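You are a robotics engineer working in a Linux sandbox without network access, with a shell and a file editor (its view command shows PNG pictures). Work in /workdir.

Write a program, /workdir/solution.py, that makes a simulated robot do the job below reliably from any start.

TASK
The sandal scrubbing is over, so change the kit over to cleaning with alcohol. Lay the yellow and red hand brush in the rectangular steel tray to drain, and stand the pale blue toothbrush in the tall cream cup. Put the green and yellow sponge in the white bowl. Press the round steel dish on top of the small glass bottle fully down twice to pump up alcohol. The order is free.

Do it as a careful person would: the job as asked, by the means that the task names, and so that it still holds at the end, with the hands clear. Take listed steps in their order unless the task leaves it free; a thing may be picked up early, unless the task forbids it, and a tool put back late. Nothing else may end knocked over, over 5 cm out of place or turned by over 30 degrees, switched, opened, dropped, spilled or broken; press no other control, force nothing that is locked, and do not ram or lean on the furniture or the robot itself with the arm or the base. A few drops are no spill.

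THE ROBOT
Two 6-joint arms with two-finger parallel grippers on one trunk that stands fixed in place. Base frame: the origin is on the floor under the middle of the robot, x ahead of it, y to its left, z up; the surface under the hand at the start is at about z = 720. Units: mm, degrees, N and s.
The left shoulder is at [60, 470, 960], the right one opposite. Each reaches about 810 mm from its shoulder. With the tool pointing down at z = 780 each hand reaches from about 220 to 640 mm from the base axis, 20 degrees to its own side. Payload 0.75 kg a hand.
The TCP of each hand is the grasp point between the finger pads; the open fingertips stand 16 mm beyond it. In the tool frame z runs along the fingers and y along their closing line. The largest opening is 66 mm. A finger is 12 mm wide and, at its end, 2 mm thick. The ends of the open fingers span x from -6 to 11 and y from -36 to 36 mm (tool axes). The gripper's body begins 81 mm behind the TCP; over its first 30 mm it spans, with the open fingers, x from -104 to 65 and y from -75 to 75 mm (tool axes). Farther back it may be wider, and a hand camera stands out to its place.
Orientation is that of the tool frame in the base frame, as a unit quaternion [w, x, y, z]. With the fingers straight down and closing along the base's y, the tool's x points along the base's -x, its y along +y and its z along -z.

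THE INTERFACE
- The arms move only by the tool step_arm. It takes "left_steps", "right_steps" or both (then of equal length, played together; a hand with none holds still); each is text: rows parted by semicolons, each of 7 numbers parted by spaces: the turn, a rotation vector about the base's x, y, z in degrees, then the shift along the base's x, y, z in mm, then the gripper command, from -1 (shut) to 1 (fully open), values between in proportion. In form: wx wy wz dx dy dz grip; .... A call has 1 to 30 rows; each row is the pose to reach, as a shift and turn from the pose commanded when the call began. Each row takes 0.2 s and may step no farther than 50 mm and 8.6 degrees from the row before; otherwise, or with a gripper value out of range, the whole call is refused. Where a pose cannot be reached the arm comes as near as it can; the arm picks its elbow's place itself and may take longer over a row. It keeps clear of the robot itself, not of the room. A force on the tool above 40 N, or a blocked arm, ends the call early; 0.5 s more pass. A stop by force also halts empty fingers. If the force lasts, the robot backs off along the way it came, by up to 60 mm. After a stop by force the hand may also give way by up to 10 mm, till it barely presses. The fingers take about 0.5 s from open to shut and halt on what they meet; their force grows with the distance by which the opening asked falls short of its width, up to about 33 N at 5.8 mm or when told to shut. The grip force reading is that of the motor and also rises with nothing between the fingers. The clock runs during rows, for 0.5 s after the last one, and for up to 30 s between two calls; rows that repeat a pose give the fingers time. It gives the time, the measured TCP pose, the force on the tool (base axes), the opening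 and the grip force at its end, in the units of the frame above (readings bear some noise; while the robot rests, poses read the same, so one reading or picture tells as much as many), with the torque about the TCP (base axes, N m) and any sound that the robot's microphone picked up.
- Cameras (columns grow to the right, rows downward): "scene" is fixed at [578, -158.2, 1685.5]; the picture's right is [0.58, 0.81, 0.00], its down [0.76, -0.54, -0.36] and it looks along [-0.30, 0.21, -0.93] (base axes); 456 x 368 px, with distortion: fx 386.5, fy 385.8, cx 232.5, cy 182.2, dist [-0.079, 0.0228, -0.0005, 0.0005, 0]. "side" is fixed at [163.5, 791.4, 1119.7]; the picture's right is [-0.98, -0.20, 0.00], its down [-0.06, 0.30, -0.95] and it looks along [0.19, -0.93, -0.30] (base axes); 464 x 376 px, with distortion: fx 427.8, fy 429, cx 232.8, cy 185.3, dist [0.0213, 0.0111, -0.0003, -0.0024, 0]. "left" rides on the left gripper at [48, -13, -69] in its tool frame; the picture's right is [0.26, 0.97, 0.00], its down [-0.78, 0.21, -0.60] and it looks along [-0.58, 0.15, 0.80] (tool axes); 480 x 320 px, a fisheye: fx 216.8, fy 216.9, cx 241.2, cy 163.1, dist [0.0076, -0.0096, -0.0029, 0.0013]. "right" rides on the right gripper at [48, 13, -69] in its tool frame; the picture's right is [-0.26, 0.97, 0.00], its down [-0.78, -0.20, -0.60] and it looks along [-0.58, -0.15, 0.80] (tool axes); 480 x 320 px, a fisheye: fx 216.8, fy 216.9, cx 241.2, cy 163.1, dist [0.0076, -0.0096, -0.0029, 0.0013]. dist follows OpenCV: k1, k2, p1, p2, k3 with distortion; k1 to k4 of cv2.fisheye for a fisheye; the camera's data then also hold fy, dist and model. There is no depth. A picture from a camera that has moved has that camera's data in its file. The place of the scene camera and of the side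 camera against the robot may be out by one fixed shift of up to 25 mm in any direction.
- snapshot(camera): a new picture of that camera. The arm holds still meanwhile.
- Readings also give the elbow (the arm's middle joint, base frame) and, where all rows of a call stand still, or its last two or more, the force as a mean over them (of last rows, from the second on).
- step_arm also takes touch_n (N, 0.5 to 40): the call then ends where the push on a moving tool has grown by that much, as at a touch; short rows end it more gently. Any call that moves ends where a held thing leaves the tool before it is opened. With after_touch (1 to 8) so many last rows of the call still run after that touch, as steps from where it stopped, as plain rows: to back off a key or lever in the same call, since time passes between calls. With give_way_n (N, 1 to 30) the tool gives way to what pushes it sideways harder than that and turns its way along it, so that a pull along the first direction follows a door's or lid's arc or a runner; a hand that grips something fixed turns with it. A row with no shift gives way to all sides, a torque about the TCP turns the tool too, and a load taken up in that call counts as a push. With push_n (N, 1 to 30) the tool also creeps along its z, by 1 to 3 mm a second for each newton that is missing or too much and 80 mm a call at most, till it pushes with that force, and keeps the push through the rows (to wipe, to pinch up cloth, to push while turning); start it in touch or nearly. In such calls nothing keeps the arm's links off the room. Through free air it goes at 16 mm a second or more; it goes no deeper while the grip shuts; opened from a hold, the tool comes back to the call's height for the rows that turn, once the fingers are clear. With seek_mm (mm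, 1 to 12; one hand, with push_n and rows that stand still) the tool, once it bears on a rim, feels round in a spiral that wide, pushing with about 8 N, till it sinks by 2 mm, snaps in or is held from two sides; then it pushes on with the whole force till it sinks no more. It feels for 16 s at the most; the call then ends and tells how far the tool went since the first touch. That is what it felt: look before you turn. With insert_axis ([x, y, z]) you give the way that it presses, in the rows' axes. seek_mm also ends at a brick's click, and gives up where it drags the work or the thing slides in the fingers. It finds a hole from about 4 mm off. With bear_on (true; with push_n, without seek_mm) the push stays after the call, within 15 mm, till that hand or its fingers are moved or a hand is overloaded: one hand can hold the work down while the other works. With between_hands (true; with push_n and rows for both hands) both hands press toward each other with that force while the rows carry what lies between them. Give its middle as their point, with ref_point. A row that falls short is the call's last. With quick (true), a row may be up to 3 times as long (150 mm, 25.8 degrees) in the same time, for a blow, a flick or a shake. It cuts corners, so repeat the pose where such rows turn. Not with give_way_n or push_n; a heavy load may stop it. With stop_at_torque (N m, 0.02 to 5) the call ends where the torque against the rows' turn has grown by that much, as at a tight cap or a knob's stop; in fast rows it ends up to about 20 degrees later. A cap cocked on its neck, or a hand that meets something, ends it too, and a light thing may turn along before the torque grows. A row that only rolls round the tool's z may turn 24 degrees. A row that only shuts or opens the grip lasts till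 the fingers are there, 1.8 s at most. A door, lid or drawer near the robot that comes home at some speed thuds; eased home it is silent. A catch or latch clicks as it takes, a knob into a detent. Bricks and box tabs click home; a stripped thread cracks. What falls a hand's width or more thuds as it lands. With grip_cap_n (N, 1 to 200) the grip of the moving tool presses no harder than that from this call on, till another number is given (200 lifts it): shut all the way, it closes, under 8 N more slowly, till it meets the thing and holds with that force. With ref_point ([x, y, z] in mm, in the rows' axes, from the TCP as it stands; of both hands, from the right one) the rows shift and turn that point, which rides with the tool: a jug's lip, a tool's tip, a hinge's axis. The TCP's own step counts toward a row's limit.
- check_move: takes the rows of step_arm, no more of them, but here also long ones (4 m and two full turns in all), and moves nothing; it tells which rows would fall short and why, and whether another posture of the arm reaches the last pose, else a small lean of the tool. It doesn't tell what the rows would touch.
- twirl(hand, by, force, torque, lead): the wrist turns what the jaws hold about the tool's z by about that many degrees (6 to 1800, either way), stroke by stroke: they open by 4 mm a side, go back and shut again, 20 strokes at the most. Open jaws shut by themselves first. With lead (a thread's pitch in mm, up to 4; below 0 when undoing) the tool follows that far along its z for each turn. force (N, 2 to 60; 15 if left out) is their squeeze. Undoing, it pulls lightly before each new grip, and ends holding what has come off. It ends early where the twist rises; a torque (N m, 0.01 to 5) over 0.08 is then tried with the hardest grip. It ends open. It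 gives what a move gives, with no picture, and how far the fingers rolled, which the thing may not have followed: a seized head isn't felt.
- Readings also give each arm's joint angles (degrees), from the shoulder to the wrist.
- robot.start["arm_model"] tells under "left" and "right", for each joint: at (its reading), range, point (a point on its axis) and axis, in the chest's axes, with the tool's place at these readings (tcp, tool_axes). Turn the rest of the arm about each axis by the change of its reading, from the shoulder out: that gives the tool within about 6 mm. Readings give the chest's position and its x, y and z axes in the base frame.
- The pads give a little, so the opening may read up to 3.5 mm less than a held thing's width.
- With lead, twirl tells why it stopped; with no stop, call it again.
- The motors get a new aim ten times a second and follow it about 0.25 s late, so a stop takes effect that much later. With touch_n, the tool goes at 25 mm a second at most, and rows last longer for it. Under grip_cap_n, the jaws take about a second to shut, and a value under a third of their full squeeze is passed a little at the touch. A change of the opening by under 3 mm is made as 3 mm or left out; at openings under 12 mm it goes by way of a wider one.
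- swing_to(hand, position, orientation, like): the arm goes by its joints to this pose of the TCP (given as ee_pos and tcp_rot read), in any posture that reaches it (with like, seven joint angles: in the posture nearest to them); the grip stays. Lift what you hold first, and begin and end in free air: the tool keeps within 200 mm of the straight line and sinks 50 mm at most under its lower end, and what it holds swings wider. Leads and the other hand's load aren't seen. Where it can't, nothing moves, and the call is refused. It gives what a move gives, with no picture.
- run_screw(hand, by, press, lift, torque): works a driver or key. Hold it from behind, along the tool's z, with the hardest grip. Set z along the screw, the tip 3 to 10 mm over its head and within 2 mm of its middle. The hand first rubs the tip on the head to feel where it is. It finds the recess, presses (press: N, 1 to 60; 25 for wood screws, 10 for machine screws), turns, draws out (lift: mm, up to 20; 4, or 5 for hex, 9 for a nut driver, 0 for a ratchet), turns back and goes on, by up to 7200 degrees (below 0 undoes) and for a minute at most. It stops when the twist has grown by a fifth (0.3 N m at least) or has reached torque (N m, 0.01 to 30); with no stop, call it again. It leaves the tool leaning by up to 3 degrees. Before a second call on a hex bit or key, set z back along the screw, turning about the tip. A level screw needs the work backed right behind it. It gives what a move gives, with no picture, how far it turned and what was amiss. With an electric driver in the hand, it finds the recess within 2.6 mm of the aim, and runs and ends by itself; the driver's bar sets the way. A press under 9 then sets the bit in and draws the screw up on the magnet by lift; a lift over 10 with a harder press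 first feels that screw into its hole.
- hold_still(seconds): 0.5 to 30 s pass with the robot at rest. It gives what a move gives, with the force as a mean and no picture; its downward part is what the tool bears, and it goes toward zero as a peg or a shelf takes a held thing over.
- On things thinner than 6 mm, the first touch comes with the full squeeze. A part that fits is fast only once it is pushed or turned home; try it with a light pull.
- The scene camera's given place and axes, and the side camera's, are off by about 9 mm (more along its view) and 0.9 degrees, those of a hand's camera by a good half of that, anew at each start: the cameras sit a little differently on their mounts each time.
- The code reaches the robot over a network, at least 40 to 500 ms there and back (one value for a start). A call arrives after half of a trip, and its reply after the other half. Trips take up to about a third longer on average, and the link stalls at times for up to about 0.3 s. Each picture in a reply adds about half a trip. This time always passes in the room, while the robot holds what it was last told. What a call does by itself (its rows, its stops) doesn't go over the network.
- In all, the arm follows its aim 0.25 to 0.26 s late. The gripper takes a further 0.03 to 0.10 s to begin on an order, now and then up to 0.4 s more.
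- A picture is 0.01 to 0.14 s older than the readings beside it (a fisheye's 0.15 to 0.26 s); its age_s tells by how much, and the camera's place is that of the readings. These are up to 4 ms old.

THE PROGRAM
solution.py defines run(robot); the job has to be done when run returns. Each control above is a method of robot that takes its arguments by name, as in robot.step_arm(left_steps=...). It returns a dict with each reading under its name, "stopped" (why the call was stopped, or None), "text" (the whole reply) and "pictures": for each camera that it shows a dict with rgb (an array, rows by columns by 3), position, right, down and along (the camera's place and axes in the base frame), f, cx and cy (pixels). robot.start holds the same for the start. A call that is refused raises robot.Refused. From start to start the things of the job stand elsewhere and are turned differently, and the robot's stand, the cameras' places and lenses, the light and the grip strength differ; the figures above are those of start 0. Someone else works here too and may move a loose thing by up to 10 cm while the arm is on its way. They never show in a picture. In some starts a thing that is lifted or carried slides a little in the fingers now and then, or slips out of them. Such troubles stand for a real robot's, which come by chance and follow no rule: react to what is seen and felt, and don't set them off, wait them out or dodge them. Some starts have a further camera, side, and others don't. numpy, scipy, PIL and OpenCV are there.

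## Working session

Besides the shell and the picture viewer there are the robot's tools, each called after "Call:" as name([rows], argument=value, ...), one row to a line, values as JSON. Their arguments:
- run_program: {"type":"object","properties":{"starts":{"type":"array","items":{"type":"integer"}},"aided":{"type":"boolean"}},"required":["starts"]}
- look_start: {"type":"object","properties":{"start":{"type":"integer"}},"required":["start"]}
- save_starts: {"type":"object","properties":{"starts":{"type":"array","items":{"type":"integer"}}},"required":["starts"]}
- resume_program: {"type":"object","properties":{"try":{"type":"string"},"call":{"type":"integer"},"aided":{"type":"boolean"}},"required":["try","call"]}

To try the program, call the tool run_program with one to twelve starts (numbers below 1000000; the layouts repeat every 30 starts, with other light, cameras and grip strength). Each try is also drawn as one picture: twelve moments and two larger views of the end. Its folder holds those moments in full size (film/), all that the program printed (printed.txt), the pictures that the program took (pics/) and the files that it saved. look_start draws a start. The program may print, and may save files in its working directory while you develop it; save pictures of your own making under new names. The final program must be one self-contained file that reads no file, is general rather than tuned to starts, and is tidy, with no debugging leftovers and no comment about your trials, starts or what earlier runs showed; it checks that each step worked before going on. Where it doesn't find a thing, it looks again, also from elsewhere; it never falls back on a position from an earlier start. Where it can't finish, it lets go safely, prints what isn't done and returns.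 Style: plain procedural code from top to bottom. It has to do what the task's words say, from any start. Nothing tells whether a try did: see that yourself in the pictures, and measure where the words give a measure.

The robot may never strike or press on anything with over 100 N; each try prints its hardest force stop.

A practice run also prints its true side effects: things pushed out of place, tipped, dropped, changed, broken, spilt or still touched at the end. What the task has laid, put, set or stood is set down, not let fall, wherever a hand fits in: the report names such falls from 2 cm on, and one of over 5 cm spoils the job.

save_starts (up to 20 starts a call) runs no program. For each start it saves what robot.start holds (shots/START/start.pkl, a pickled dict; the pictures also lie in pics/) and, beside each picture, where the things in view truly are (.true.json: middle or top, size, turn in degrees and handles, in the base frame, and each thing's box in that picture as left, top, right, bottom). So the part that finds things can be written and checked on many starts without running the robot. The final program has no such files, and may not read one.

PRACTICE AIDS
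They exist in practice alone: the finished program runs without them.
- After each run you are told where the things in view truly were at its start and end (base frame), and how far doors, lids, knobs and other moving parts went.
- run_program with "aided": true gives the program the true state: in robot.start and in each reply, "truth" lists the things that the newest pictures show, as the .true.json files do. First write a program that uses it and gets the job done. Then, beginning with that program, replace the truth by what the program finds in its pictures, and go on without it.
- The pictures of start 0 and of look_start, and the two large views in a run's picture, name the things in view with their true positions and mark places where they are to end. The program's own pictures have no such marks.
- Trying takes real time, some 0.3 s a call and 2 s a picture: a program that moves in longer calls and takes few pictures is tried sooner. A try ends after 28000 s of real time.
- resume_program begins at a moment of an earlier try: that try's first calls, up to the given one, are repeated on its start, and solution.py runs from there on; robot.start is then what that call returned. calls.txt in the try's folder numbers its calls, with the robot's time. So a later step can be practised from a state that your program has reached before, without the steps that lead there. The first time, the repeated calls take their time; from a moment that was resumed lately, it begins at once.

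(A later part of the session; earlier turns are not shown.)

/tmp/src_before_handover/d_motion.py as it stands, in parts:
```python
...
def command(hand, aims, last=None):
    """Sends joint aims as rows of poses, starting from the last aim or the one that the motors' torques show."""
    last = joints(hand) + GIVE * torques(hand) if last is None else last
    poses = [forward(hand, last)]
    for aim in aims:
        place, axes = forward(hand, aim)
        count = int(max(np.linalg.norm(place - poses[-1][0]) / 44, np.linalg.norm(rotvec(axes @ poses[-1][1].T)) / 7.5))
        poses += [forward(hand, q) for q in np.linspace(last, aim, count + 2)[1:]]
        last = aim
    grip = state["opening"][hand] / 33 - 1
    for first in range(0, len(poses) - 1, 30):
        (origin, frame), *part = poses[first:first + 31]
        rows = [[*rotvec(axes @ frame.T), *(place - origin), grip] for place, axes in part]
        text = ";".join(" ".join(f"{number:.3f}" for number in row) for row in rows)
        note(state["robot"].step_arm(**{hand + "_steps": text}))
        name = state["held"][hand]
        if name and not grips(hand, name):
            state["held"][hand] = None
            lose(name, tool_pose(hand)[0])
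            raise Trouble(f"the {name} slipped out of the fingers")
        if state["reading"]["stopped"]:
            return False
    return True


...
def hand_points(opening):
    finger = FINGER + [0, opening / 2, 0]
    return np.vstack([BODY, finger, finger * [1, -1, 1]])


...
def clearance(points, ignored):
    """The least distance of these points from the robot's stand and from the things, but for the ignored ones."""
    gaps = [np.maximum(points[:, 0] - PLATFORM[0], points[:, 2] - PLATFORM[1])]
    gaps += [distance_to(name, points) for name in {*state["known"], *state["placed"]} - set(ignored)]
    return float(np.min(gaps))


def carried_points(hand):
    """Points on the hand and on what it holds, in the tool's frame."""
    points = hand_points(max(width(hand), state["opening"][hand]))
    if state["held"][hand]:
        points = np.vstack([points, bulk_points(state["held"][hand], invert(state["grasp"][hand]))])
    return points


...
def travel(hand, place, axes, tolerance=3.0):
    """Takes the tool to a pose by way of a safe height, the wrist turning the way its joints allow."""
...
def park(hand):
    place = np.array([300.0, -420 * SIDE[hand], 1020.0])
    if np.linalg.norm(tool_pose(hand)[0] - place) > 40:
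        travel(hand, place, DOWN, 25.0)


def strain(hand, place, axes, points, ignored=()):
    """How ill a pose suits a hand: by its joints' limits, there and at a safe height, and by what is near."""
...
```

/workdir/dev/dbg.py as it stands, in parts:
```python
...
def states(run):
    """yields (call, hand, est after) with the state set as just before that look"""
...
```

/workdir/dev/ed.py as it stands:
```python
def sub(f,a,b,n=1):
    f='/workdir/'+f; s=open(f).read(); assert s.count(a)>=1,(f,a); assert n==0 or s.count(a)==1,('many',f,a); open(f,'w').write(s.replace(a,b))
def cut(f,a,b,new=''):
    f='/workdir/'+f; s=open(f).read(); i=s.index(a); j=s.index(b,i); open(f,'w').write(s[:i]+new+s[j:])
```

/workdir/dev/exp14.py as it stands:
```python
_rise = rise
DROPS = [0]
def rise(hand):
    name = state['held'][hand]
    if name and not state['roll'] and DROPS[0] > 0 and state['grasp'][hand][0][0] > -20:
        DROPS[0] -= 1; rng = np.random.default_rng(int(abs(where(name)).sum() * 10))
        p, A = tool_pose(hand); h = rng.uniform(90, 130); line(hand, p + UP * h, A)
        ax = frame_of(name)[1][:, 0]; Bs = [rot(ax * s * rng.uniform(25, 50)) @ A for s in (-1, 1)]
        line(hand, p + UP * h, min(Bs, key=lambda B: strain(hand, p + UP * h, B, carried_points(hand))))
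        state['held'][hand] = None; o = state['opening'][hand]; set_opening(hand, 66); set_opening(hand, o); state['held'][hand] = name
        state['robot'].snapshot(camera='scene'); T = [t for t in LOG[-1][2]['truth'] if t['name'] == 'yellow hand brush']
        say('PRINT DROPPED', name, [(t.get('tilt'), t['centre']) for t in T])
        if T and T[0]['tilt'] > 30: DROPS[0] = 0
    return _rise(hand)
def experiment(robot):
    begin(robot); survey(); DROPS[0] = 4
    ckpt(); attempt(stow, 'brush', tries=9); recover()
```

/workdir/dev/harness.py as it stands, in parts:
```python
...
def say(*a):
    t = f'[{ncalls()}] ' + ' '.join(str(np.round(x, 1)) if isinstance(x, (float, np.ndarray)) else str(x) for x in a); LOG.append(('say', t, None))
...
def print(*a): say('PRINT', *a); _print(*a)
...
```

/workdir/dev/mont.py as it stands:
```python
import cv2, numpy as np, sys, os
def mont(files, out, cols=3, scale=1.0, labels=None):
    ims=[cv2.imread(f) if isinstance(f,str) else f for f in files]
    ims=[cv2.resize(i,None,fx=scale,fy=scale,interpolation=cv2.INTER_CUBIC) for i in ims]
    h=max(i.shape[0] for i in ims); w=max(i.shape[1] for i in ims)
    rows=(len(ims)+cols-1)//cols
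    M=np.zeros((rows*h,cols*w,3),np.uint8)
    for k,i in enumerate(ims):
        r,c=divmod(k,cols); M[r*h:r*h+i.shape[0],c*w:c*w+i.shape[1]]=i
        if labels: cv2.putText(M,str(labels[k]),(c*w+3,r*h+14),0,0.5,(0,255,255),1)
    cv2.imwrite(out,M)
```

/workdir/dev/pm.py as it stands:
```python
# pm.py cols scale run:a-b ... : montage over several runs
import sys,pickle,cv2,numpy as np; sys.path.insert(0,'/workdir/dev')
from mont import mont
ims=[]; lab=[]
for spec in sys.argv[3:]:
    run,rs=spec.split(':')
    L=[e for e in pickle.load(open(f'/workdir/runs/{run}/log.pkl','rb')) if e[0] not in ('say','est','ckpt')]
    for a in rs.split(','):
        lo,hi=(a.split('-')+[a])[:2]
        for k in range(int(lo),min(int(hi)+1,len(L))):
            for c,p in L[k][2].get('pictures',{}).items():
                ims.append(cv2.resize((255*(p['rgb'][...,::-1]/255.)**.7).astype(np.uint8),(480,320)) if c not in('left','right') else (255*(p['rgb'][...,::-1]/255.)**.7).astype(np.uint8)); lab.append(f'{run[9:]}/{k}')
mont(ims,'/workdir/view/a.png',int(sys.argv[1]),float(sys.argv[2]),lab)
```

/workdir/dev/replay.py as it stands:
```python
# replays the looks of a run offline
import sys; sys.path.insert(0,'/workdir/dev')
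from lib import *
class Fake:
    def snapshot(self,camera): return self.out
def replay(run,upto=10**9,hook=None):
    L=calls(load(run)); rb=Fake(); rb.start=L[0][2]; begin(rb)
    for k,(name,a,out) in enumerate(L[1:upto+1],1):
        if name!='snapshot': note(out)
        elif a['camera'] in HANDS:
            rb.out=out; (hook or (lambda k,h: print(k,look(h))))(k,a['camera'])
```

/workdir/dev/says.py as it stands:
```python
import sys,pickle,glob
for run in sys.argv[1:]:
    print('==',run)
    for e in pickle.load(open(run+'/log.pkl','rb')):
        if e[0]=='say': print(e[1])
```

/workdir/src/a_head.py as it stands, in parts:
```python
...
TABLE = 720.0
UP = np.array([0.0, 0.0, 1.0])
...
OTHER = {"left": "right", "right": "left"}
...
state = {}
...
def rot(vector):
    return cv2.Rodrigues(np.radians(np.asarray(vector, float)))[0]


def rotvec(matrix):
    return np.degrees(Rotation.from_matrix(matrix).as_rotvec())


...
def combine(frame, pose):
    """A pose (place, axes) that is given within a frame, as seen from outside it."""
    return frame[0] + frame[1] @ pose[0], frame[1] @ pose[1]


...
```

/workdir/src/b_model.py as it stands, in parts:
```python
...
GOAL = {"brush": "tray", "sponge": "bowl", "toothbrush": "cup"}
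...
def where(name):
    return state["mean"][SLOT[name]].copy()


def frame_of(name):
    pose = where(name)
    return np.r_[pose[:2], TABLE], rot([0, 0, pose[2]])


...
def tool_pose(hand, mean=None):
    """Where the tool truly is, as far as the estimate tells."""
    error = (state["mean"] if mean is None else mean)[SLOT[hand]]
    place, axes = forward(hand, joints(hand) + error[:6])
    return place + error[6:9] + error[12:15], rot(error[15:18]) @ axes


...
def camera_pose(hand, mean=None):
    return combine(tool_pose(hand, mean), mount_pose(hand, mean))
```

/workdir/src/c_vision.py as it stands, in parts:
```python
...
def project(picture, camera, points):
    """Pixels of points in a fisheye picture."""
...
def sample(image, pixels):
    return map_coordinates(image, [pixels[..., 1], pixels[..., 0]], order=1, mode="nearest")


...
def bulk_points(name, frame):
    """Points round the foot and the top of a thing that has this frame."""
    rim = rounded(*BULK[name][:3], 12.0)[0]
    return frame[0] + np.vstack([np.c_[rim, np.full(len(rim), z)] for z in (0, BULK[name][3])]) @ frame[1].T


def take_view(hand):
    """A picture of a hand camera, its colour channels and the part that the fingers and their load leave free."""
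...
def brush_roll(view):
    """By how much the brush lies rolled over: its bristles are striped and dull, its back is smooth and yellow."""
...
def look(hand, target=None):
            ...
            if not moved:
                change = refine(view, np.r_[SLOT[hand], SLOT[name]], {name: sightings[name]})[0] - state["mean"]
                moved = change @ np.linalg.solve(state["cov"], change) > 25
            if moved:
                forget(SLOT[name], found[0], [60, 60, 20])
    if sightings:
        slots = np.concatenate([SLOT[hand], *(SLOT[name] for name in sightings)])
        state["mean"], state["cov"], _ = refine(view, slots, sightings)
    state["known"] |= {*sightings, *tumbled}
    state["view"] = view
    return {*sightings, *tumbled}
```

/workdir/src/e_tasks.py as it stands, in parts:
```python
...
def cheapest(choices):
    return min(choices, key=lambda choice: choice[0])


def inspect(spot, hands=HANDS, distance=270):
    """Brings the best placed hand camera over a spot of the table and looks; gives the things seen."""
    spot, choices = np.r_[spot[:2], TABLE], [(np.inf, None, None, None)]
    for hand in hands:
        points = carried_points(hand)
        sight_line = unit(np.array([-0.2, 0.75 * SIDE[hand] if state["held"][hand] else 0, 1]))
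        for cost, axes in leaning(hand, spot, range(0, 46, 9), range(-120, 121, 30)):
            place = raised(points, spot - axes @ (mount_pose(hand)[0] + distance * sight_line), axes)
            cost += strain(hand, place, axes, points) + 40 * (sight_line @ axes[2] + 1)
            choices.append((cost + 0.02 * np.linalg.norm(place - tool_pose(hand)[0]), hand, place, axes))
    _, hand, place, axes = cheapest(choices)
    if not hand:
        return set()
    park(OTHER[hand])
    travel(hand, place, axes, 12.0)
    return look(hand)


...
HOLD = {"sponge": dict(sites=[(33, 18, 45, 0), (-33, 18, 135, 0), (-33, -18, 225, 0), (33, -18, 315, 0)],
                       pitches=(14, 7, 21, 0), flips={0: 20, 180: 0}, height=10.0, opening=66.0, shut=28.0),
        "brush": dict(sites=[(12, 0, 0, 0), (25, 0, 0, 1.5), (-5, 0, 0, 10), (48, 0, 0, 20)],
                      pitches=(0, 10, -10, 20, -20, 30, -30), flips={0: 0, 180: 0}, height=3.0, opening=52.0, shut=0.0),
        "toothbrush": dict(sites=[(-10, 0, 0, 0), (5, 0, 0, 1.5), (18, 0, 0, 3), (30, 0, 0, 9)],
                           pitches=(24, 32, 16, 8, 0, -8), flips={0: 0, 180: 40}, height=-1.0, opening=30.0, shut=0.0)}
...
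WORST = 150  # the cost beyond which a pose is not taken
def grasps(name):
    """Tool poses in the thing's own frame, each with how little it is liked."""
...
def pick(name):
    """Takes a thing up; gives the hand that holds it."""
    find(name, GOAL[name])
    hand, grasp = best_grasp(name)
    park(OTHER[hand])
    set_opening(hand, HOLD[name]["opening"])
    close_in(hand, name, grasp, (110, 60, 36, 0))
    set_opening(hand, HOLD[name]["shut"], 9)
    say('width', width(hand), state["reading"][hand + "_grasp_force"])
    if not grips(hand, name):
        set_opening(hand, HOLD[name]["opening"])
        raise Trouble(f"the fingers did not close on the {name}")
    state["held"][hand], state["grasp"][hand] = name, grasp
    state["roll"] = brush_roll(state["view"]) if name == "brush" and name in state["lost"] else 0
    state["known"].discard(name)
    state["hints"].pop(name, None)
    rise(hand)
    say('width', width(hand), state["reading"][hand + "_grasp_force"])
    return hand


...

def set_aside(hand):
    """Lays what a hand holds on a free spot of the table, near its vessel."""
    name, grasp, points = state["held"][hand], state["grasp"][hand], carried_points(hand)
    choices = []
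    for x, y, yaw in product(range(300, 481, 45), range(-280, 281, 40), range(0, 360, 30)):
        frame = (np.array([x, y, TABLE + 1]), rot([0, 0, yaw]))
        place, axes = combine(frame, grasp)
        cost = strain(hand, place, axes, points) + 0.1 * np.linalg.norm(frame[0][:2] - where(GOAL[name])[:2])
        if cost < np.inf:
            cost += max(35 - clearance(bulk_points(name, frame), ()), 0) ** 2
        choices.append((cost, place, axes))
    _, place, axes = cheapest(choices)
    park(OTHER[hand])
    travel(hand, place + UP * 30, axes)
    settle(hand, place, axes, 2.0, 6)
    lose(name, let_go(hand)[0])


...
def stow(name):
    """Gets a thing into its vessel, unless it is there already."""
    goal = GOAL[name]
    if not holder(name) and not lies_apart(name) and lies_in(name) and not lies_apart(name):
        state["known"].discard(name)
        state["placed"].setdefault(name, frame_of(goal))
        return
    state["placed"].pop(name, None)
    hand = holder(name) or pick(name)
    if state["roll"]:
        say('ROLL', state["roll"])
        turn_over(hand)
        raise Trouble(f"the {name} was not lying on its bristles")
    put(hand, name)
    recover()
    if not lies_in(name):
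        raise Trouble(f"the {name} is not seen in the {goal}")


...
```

Call:
run_program(starts=[68,69,71,67], aided=true)

```text
start 68: the program ran to its end; ended at 83 s after 41 calls; force stops 0; side effects: hand brush was dropped, not set down; picture: runs/030_start68/film.png
truly, at the start (base frame, mm): yellow hand brush middle [335.0, 189.0, 732.0], turned 20.0 degrees; steel dish for used swabs middle [328.0, 327.0, 729.0], turned 51.0 degrees; pale blue toothbrush middle [357.0, -11.0, 727.0], turned 172.0 degrees; cream brush cup middle [499.0, 133.0, 768.0], turned 131.0 degrees; sponge middle [296.0, -102.0, 736.0]; white bowl middle [507.0, -150.0, 750.0], turned -93.0 degrees; steel pump dish middle [380.0, -290.0, 815.0], slid to -0.0 (shut 0.0, open 6.0); steel pump collar middle [380.0, -290.0, 768.0], turned -90.0 degrees; glass pump bottle middle [380.0, -290.0, 760.0], turned -90.0 degrees; nail brush middle [520.0, -300.0, 737.0], turned -90.0 degrees
truly, at the end (base frame, mm): yellow hand brush middle [298.0, 310.0, 738.0], turned 38.0 degrees; steel dish for used swabs middle [328.0, 327.0, 729.0], turned 51.0 degrees; pale blue toothbrush middle [357.0, -11.0, 727.0], turned 172.0 degrees; cream brush cup middle [499.0, 133.0, 768.0], turned 131.0 degrees; sponge middle [296.0, -102.0, 736.0]; white bowl middle [507.0, -150.0, 750.0], turned -93.0 degrees; steel pump dish middle [380.0, -290.0, 815.0], slid to -0.0 (shut 0.0, open 6.0); steel pump collar middle [380.0, -290.0, 768.0], turned -90.0 degrees; glass pump bottle middle [380.0, -290.0, 760.0], turned -90.0 degrees; nail brush middle [520.0, -300.0, 737.0], turned -90.0 degrees
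truly, parts that move: steel pump dish slides from 0 (shut) to 6 (open) mm: -0 at the start, -0 to -0 on the way, -0 at the end
the brush slipped out of the fingers

start 69: the program ran to its end; ended at 289 s after 132 calls; force stops 0; side effects: none; picture: runs/030_start69/film.png
truly, at the start (base frame, mm): yellow hand brush middle [309.0, 168.0, 732.0], turned 44.0 degrees; steel dish for used swabs middle [300.0, 358.0, 729.0], turned -130.0 degrees; pale blue toothbrush middle [307.0, -44.0, 727.0], turned -2.0 degrees; cream brush cup middle [487.0, 117.0, 768.0], turned 107.0 degrees; sponge middle [303.0, -192.0, 736.0]; white bowl middle [475.0, -59.0, 750.0], turned -106.0 degrees; steel pump dish middle [380.0, -290.0, 815.0], slid to -0.0 (shut 0.0, open 6.0); steel pump collar middle [380.0, -290.0, 768.0], turned -90.0 degrees; glass pump bottle middle [380.0, -290.0, 760.0], turned -90.0 degrees; black right sandal middle [716.0, 60.0, 760.0], turned 136.0 degrees
truly, at the end (base frame, mm): yellow hand brush middle [284.0, 341.0, 738.0], turned 50.0 degrees; steel dish for used swabs middle [300.0, 358.0, 729.0], turned -130.0 degrees; pale blue toothbrush middle [307.0, -44.0, 727.0], turned -2.0 degrees; cream brush cup middle [487.0, 117.0, 768.0], turned 107.0 degrees; sponge middle [303.0, -192.0, 736.0]; white bowl middle [475.0, -59.0, 750.0], turned -106.0 degrees; steel pump dish middle [380.0, -290.0, 815.0], slid to -0.0 (shut 0.0, open 6.0); steel pump collar middle [380.0, -290.0, 768.0], turned -90.0 degrees; glass pump bottle middle [380.0, -290.0, 760.0], turned -90.0 degrees; nail brush middle [520.0, -300.0, 737.0], turned -90.0 degrees
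truly, parts that move: steel pump dish slides from 0 (shut) to 6 (open) mm: -0 at the start, -0 to -0 on the way, -0 at the end
the brush slipped out of the fingers
the brush is not where it was
the brush was not lying on its bristles

start 71: the program ran to its end; ended at 633 s after 299 calls; force stops 0; side effects: none; picture: runs/030_start71/film.png
truly, at the start (base frame, mm): yellow hand brush middle [322.0, 62.0, 732.0], turned 7.0 degrees; steel dish for used swabs middle [429.0, 233.0, 729.0], turned 174.0 degrees; pale blue toothbrush middle [318.0, 0.0, 727.0], turned -3.0 degrees; cream brush cup middle [506.0, 12.0, 768.0], turned -18.0 degrees; sponge middle [315.0, -61.0, 736.0]; white bowl middle [502.0, -228.0, 750.0], turned 8.0 degrees; steel pump dish middle [380.0, -340.0, 815.0], slid to -0.0 (shut 0.0, open 6.0); steel pump collar middle [380.0, -340.0, 768.0], turned -90.0 degrees; glass pump bottle middle [380.0, -340.0, 760.0], turned -90.0 degrees
truly, at the end (base frame, mm): yellow hand brush middle [433.0, -123.0, 732.0], turned 29.0 degrees; steel dish for used swabs middle [429.0, 233.0, 729.0], turned 174.0 degrees; pale blue toothbrush middle [318.0, 0.0, 727.0], turned -3.0 degrees; cream brush cup middle [506.0, 12.0, 768.0], turned -18.0 degrees; sponge middle [315.0, -61.0, 736.0]; white bowl middle [502.0, -228.0, 750.0], turned 8.0 degrees; steel pump dish middle [380.0, -340.0, 815.0], slid to -0.0 (shut 0.0, open 6.0); steel pump collar middle [380.0, -340.0, 768.0], turned -90.0 degrees; glass pump bottle middle [380.0, -340.0, 760.0], turned -90.0 degrees; nail brush middle [520.0, -350.0, 737.0], turned -90.0 degrees; black right sandal middle [716.0, 10.0, 760.0], turned 136.0 degrees; yellow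 tape roll middle [780.0, -298.0, 735.0], turned -50.0 degrees; white wipe middle [775.0, -341.0, 750.0], its own corners [[770.0, -263.0, 747.0], [708.0, -405.0, 721.0], [822.0, -429.0, 720.0], [794.0, -269.0, 744.0]], 58% lying open
truly, parts that move: steel pump dish slides from 0 (shut) to 6 (open) mm: -0 at the start, -0 to -0 on the way, -0 at the end
the brush slipped out of the fingers
the brush was not lying on its bristles
the right hand cannot bring the brush to the tray
the brush slipped out of the fingers
the brush was not lying on its bristles
the right hand cannot bring the brush to the tray
the right hand cannot bring the brush to the tray
the right hand cannot bring the brush to the tray
the right hand cannot bring the brush to the tray

start 67: the program ran to its end; ended at 399 s after 188 calls; force stops 0; side effects: none; picture: runs/030_start67/film.png
truly, at the start (base frame, mm): yellow hand brush middle [314.0, 162.0, 732.0], turned -144.0 degrees; steel dish for used swabs middle [295.0, 334.0, 729.0], turned -2.0 degrees; pale blue toothbrush middle [372.0, 72.0, 727.0], turned 7.0 degrees; cream brush cup middle [504.0, 201.0, 768.0], turned -122.0 degrees; sponge middle [323.0, -130.0, 736.0]; white bowl middle [461.0, -82.0, 750.0], turned 94.0 degrees; steel pump dish middle [380.0, -290.0, 815.0], slid to -0.0 (shut 0.0, open 6.0); steel pump collar middle [380.0, -290.0, 768.0], turned -90.0 degrees; glass pump bottle middle [380.0, -290.0, 760.0], turned -90.0 degrees
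truly, at the end (base frame, mm): yellow hand brush middle [315.0, 334.0, 738.0], turned 172.0 degrees; steel dish for used swabs middle [291.0, 338.0, 729.0], turned -5.0 degrees; pale blue toothbrush middle [372.0, 72.0, 727.0], turned 7.0 degrees; cream brush cup middle [504.0, 201.0, 768.0], turned -122.0 degrees; sponge middle [323.0, -130.0, 736.0]; white bowl middle [461.0, -82.0, 750.0], turned 94.0 degrees; steel pump dish middle [380.0, -290.0, 815.0], slid to -0.0 (shut 0.0, open 6.0); steel pump collar middle [380.0, -290.0, 768.0], turned -90.0 degrees; glass pump bottle middle [380.0, -290.0, 760.0], turned -90.0 degrees; nail brush middle [520.0, -300.0, 737.0], turned -90.0 degrees
truly, parts that move: steel pump dish slides from 0 (shut) to 6 (open) mm: -0 at the start, -0 to -0 on the way, -0 at the end; right box flap turns from -25 (shut) to 165 (open) degrees: -0.3 at the start, -0.3 to -0.3 on the way, -0.3 at the end
the brush has moved
row 7 steps farther than a row can; nothing moved
the brush slipped out of the fingers
the brush was not lying on its bristles
the brush was not lying on its bristles
```

```bash
cd /workdir && python3 dev/says.py runs/030_start69 runs/030_start71 runs/030_start67 | grep -E '==|PRINT|meet|taken|ROLL|plan|STOP|SOUND|NOT' | cut -c1-170; python3 dev/says.py runs/030_start68 | tail -8
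```

```text
== runs/030_start69
[17] plan brush left 1.0 [12.  0.  3.] [0. 0. 0.]
[35] PRINT DROPPED brush [(178, [334.0, 124.0, 731.0])]
[36] PRINT the brush slipped out of the fingers
[39] plan brush left 0.9 [12.  0.  3.] [0. 0. 0.]
[46] PRINT the brush is not where it was
[52] plan brush left 0.9 [12.  0.  3.] [  0.   0. 180.]
[65] ROLL 180
[65] meeting -2.3 [380.  -7. 992.] [-0. -1. -0.] [  0. -30.   0.]
[71] meet [-0.7  0.7  1.5] [ 0.6 -0.2 -0.1]
[74] taken 25.1 29.7
[89] PRINT the brush was not lying on its bristles
[95] plan brush left 1.0 [12.  0.  3.] [0. 0. 0.]
== runs/030_start71
[17] plan brush left 0.1 [12.  0.  3.] [0. 0. 0.]
[36] PRINT DROPPED brush [(80, [317.0, 47.0, 734.0])]
[38] PRINT the brush slipped out of the fingers
[49] plan brush left 5.4 [25.  0.  4.] [ 0. 10.  0.]
[62] ROLL 90
[62] meeting -12.3 [ 411.6    8.8 1011.8] [ 0.1 -0.5 -0.9] [0. 0. 0.]
[68] meet [-0.8 -0.7  0.6] [ 0.1 -0.1  0. ]
[71] taken 24.4 21.5
[83] PRINT the brush was not lying on its bristles
[92] plan brush right 150.0 [12.  0.  3.] [0. 0. 0.]
[114] PRINT the right hand cannot bring the brush to the tray
[122] plan brush left 84.0 [12.   0.  11.3] [ 45.6  17.9 170. ]
[139] STOPPED stopped in row 5 (left hand): the held thing left the tool; the commanded pose is now the measured one
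[139] PRINT the brush slipped out of the fingers
[146] plan brush left 81.7 [12.   0.   8.7] [ 46.1   9.  172.1]
[164] ROLL 180
[164] meeting -5.2 [ 377.4    5.9 1015.4] [-0.  -1.  -0.1] [0. 0. 0.]
[172] meet [0.3 0.2 0.5] [-0.1 -0.3 -0.3]
[175] taken 23.7 28.1
[187] PRINT the brush was not lying on its bristles
[196] plan brush right 150.0 [12.  0.  3.] [0. 0. 0.]
[214] PRINT the right hand cannot bring the brush to the tray
[222] plan brush right 150.0 [12.  0.  3.] [0. 0. 0.]
[243] PRINT the right hand cannot bring the brush to the tray
[251] plan brush right 150.0 [12.  0.  3.] [0. 0. 0.]
[270] PRINT the right hand cannot bring the brush to the tray
[278] plan brush right 150.0 [12.  0.  3.] [0. 0. 0.]
[297] PRINT the right hand cannot bring the brush to the tray
== runs/030_start67
[17] plan brush left 1.0 [12.  0.  4.] [-15.7  -0.  179.3]
[27] PRINT the brush has moved
[29] plan brush left 6.4 [25.   0.   5.1] [  0. -20.   0.]
[44] PRINT row 7 steps farther than a row can; nothing moved
[47] SOUND heard: thud
[49] PRINT DROPPED brush [(80, [283.0, 269.0, 734.0])]
[51] PRINT the brush slipped out of the fingers
[54] plan brush left 98.4 [12.   0.   8.4] [ -0.   18.8 179. ]
[69] ROLL -90
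[69] meeting -11.8 [ 362.     0.4 1011.4] [ 0.3 -0.5 -0.8] [-46.6  -0.  173.9]
[77] meet [-0.3  0.3 -1.2] [-0.   0.1  0.3]
[80] taken 25.7 22.1
[97] PRINT the brush was not lying on its bristles
[104] plan brush left 1.1 [12.  0.  4.] [-15.7  -0.  179.3]
[119] ROLL 180
[119] meeting -4.0 [380.   -6.9 994.7] [-0.  -1.  -0.2] [  0. -30.   0.]
[126] meet [0.9 0.4 0.2] [ 0.   0.3 -0.4]
[129] taken 23.9 29.6
[146] PRINT the brush was not lying on its bristles
[152] plan brush left 1.1 [12.  0.  4.] [-15.7  -0.  179.3]
[25] brush 60 brtr off [-0.5  0.  60.4] 52.1
[28] brush 36 br off [ 1.2 -0.1 36.7] 52.1
[31] brush 0 br off [0.2 0.3 0.1] 52.1
[32] width 28.1 21.9
[37] PRINT DROPPED brush [(1, [298.0, 310.0, 738.0])]
[38] PRINT the brush slipped out of the fingers
[41] cover brush [0.363, 0.0, 0.088, -0.012]
[41] real time 117
```

```bash
cd /workdir && python3 dev/pm.py 4 0.8 030_start67:58-97 030_start71:130-142; python3 dev/says.py runs/030_start67 | sed -n 8,32p | cut -c1-120
```

```text
[27] JUMP brush [61.9 33.3 -0.2]
[27] PRINT the brush has moved
[29] plan brush left 6.4 [25.   0.   5.1] [  0. -20.   0.]
[34] brush 110 bobrto off [  0.7  -0.3 110.1] 52.0
[36] brush 60 brto off [ 2.  -1.1 62.1] 52.0
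[39] brush 36 brto off [-0.   0.4 36.3] 52.0
[42] brush 0 brto off [-0.7 -0.7  0.1] 52.0
[43] width 29.6 27.8
[44] PRINT row 7 steps farther than a row can; nothing moved
[47] SOUND heard: thud
[49] PRINT DROPPED brush [(80, [283.0, 269.0, 734.0])]
[49] rest 0.9 [23.6  7.7 11. ] [   9.9    1.6 -161.7]
[51] PRINT the brush slipped out of the fingers
[54] cover brush [0.0, 0.0, 0.054, -0.007]
[54] plan brush left 98.4 [12.   0.   8.4] [ -0.   18.8 179. ]
[58] brush 110 brcutr off [  0.4   4.1 110.8] 51.7
[60] brush 60 brcutr off [ 1.9  1.6 60.1] 51.7
[62] brush 36 brtr off [ 0.5 -0.2 36.4] 51.7
[67] brush 0 - off [-1.3  2.6  2. ] 51.5
[68] width 22.4 27.6
[69] width 22.4 27.8
[69] ROLL -90
[69] meeting -11.8 [ 362.     0.4 1011.4] [ 0.3 -0.5 -0.8] [-46.6  -0.  173.9]
[77] meet [-0.3  0.3 -1.2] [-0.   0.1  0.3]
[80] taken 25.7 22.1
```

View /workdir/view/a.png

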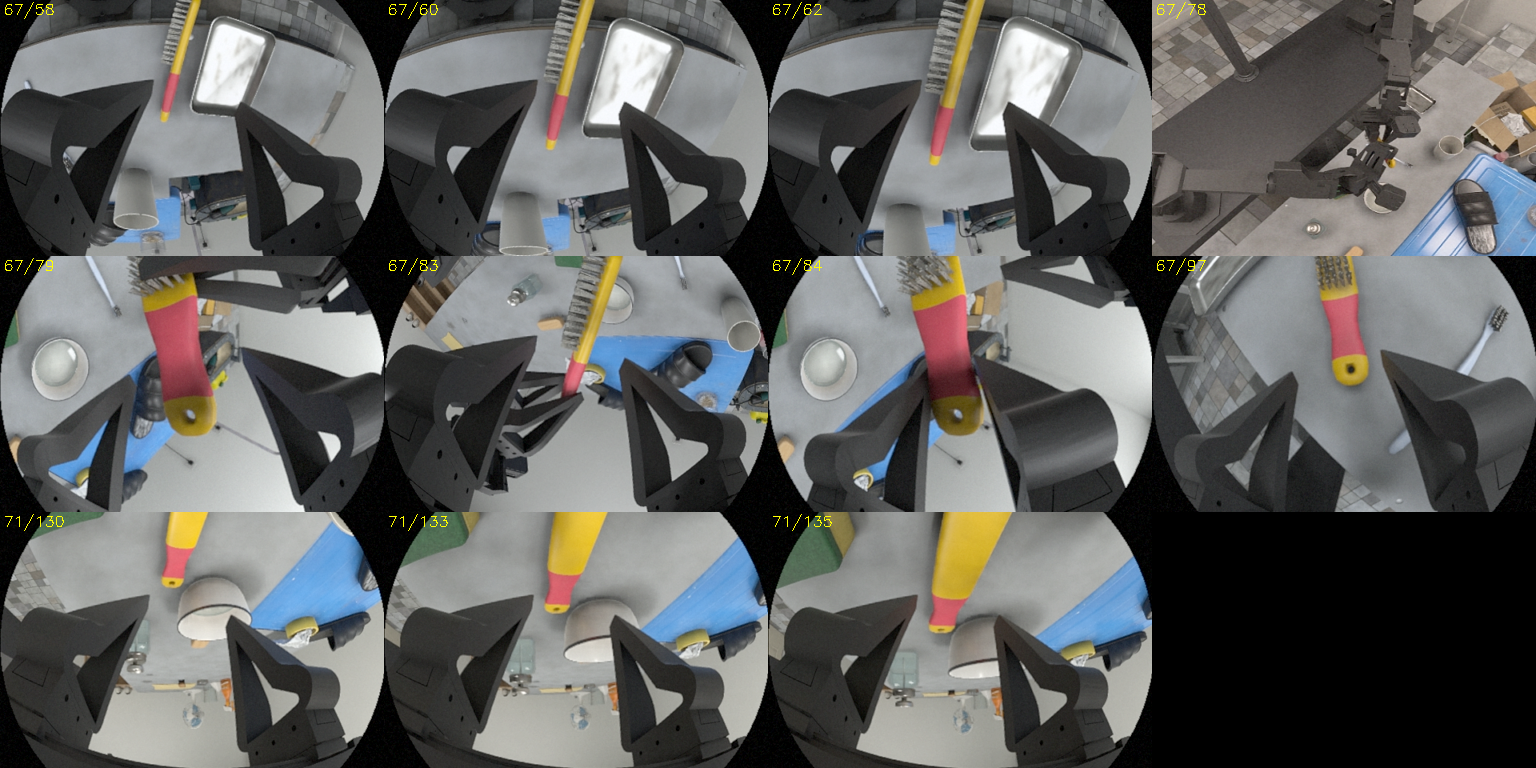

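```bash
cd /workdir && cat dev/dbg.py | head -40
```

```text
import sys; sys.path.insert(0,'/workdir/dev')
from replay import *
import copy
def states(run):
    """yields (call, hand, est after) with the state set as just before that look"""
    LL=load(run); rb=Fake(); rb.start=LL[0][2]; begin(rb); k=0
    for i,e in enumerate(LL):
        if e[0] in('start','say','ckpt'): continue
        if e[0]=='est':
            if e[1] in HANDS:
                for q in ('held','grasp','placed'):
                    if q in e[2]: state[q]=copy.deepcopy(e[2][q])
                yield k,e[1],e[2],rb.out
                state.update({q:copy.deepcopy(v) for q,v in e[2].items() if q in('mean','cov','known')})
            continue
        k+=1
        if e[0]=='snapshot':
            rb.out=e[2]
            h=e[1]['camera']
            if h in HANDS and len(state['outlines'][h])<4 and width(h)>64: calibrate_mount(h,e[2]['pictures'][h])
        else: note(e[2])
def draw(view,name,free,found):
    im=(255*(view['picture']['rgb'][...,::-1]/255.)**.7).astype(np.uint8); im[free==0]//=2
    im=cv2.resize(im,None,fx=3,fy=3,interpolation=cv2.INTER_CUBIC)
    if found:
        px,nm,shown,seen,fits=found[1]
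        for p,a,b,c in zip(px,shown,seen,fits):
            if b: cv2.circle(im,tuple((p*3+1).astype(int).tolist()),2,(0,255,0) if c else (0,0,255),-1)
    return im
```

```bash
cd /workdir && cat > dev/odd9.py <<'E'
import sys; sys.path.insert(0,'/workdir/dev')
from dbg import *
np.set_printoptions(precision=3,suppress=True,linewidth=200)
for run,ks in (('runs/030_start67',(54,58,60,62)),('runs/030_start71',range(48,60)),('runs/028_start47',(142,144,146)),('runs/028_start38',(167,169,171))):
  for k,h,est,out in states(run):
    if k in ks and 'brush' in est['seen']:
        v=take_view(h); state['mean']=est['mean'].copy(); o,F=frame_of('brush')
        head=np.array([[[x,y,22] for x in range(8,66)] for y in range(-15,16,3)]); px=project(v['picture'],camera_pose(h),o+head@F.T)
        seen=sample(v['free'],px); st=np.abs(np.diff(sample(v['channels']['light'],px)))*seen[:,1:]
        print(run[-7:],k,seen.mean().round(2),st.mean(1),np.percentile(st[:3],70).round(3),np.percentile(st[-3:],70).round(3))
E
python3 dev/odd9.py
```

```text
Traceback (most recent call last):
  File "/workdir/dev/odd9.py", line 5, in <module>
    for k,h,est,out in states(run):
                       ~~~~~~^^^^^
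  File "/workdir/dev/dbg.py", line 6, in states
    LL=load(run); rb=Fake(); rb.start=LL[0][2]; begin(rb); k=0
  File "/workdir/dev/lib.py", line 7, in load
    def load(run): return pickle.load(open(f'/workdir/runs/{run}/log.pkl','rb'))
                                      ~~~~^^^^^^^^^^^^^^^^^^^^^^^^^^^^^^^^^^^^^
FileNotFoundError: [Errno 2] No such file or directory: '/workdir/runs/runs/030_start67/log.pkl'
```

```bash
cd /workdir && sed -i "s#'runs/#'#g" dev/odd9.py && python3 dev/odd9.py
```

```text
start67 54 0.91 [0.018 0.004 0.004 0.005 0.004 0.004 0.037 0.089 0.091 0.079 0.046] 0.007 0.098
start67 58 1.0 [0.011 0.013 0.016 0.038 0.013 0.005 0.005 0.059 0.17  0.156 0.153] 0.012 0.208
start67 60 1.0 [0.016 0.018 0.016 0.025 0.013 0.006 0.009 0.041 0.171 0.189 0.167] 0.011 0.222
start67 62 1.0 [0.019 0.018 0.018 0.022 0.035 0.008 0.01  0.013 0.151 0.164 0.17 ] 0.012 0.218
start71 49 1.0 [0.004 0.004 0.004 0.006 0.004 0.003 0.007 0.049 0.079 0.078 0.054] 0.005 0.098
start71 53 1.0 [0.005 0.006 0.007 0.005 0.004 0.006 0.009 0.122 0.134 0.111 0.091] 0.008 0.144
start71 55 1.0 [0.007 0.006 0.012 0.006 0.006 0.009 0.008 0.116 0.136 0.119 0.073] 0.01 0.135
start71 58 1.0 [0.01  0.009 0.012 0.006 0.007 0.009 0.009 0.117 0.102 0.084 0.059] 0.014 0.101
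start47 142 1.0 [0.133 0.154 0.142 0.079 0.008 0.006 0.006 0.017 0.007 0.005 0.006] 0.172 0.007
start47 144 1.0 [0.092 0.105 0.109 0.072 0.006 0.007 0.008 0.013 0.008 0.008 0.008] 0.113 0.01
start47 146 1.0 [0.112 0.085 0.084 0.081 0.008 0.008 0.01  0.014 0.01  0.008 0.009] 0.119 0.012
start38 167 1.0 [0.008 0.007 0.009 0.011 0.008 0.008 0.009 0.173 0.234 0.215 0.176] 0.011 0.271
start38 169 1.0 [0.01  0.007 0.01  0.011 0.012 0.01  0.011 0.078 0.263 0.274 0.226] 0.012 0.325
start38 171 1.0 [0.011 0.009 0.012 0.011 0.013 0.011 0.012 0.166 0.297 0.3   0.283] 0.014 0.406
```

```bash
cd /workdir && python3 - <<'E'
import sys; sys.path.insert(0,'dev')
from ed import *
sub('src/e_tasks.py','''    state["roll"] = brush_roll(state["view"]) if name == "brush" and name in state["lost"] else 0
''','')
sub('src/e_tasks.py','    if state["roll"]:\n','    if name == "brush" and state["roll"]:\n')
sub('src/c_vision.py','''    state["known"] |= {*sightings, *tumbled}
''','''    seen = {*sightings, *tumbled}
    state["known"] |= seen
    if "brush" in seen & state["lost"]:
        state["roll"] = brush_roll(view)
''')
sub('src/c_vision.py','    return {*sightings, *tumbled}\n','    return seen\n')
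sub('src/d_motion.py','''        count = int(max(np.linalg.norm(place - poses[-1][0]) / 44, np.linalg.norm(rotvec(axes @ poses[-1][1].T)) / 7.5))
''','''        count = int(max(np.linalg.norm(place - poses[-1][0]) / 44, np.linalg.norm(rotvec(axes @ poses[-1][1].T)) / 7.5,
                        np.abs(aim - last).max() / 10))
''')
sub('src/e_tasks.py','flips={0: 0, 180: 0}, height=3.0','flips={0: 0, 180: 0}, height=1.5')
sub('src/e_tasks.py','(-5, 0, 0, 10), (48','(0, 0, 0, 10), (48')
cut('src/e_tasks.py','def set_aside','    park(OTHER[hand])\n    travel(hand, place + UP * 30','''def set_aside(hand):
    """Lays what a hand holds on a free spot of the table, where the hand on its vessel's side can take it."""
    name, grasp, points = state["held"][hand], state["grasp"][hand], carried_points(hand)
    taker, gripper = "left" if where(GOAL[name])[1] > 0 else "right", hand_points(HOLD[name]["opening"])
    plain = [pose for cost, pose in grasps(name) if cost < 10]
    best = (np.inf, *tool_pose(hand))
    for x, y, yaw in product(range(290, 471, 36), range(-240, 241, 30), range(0, 360, 30)):
        frame = (np.array([x, y, TABLE + 1]), rot([0, 0, yaw]))
        place, axes = combine(frame, grasp)
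        cost = strain(hand, place, axes, points) + max(30 - clearance(bulk_points(name, frame), ()), 0) ** 2
        if cost < best[0]:
            cost += min(WORST, *(strain(taker, *combine(frame, pose), gripper) for pose in plain))
            best = cheapest([best, (cost, place, axes)])
    _, place, axes = best
    say('aside', best[0], place, time.process_time())
''')
E
dev/build.sh dev/exp14.py
```

```text
(no output)
```

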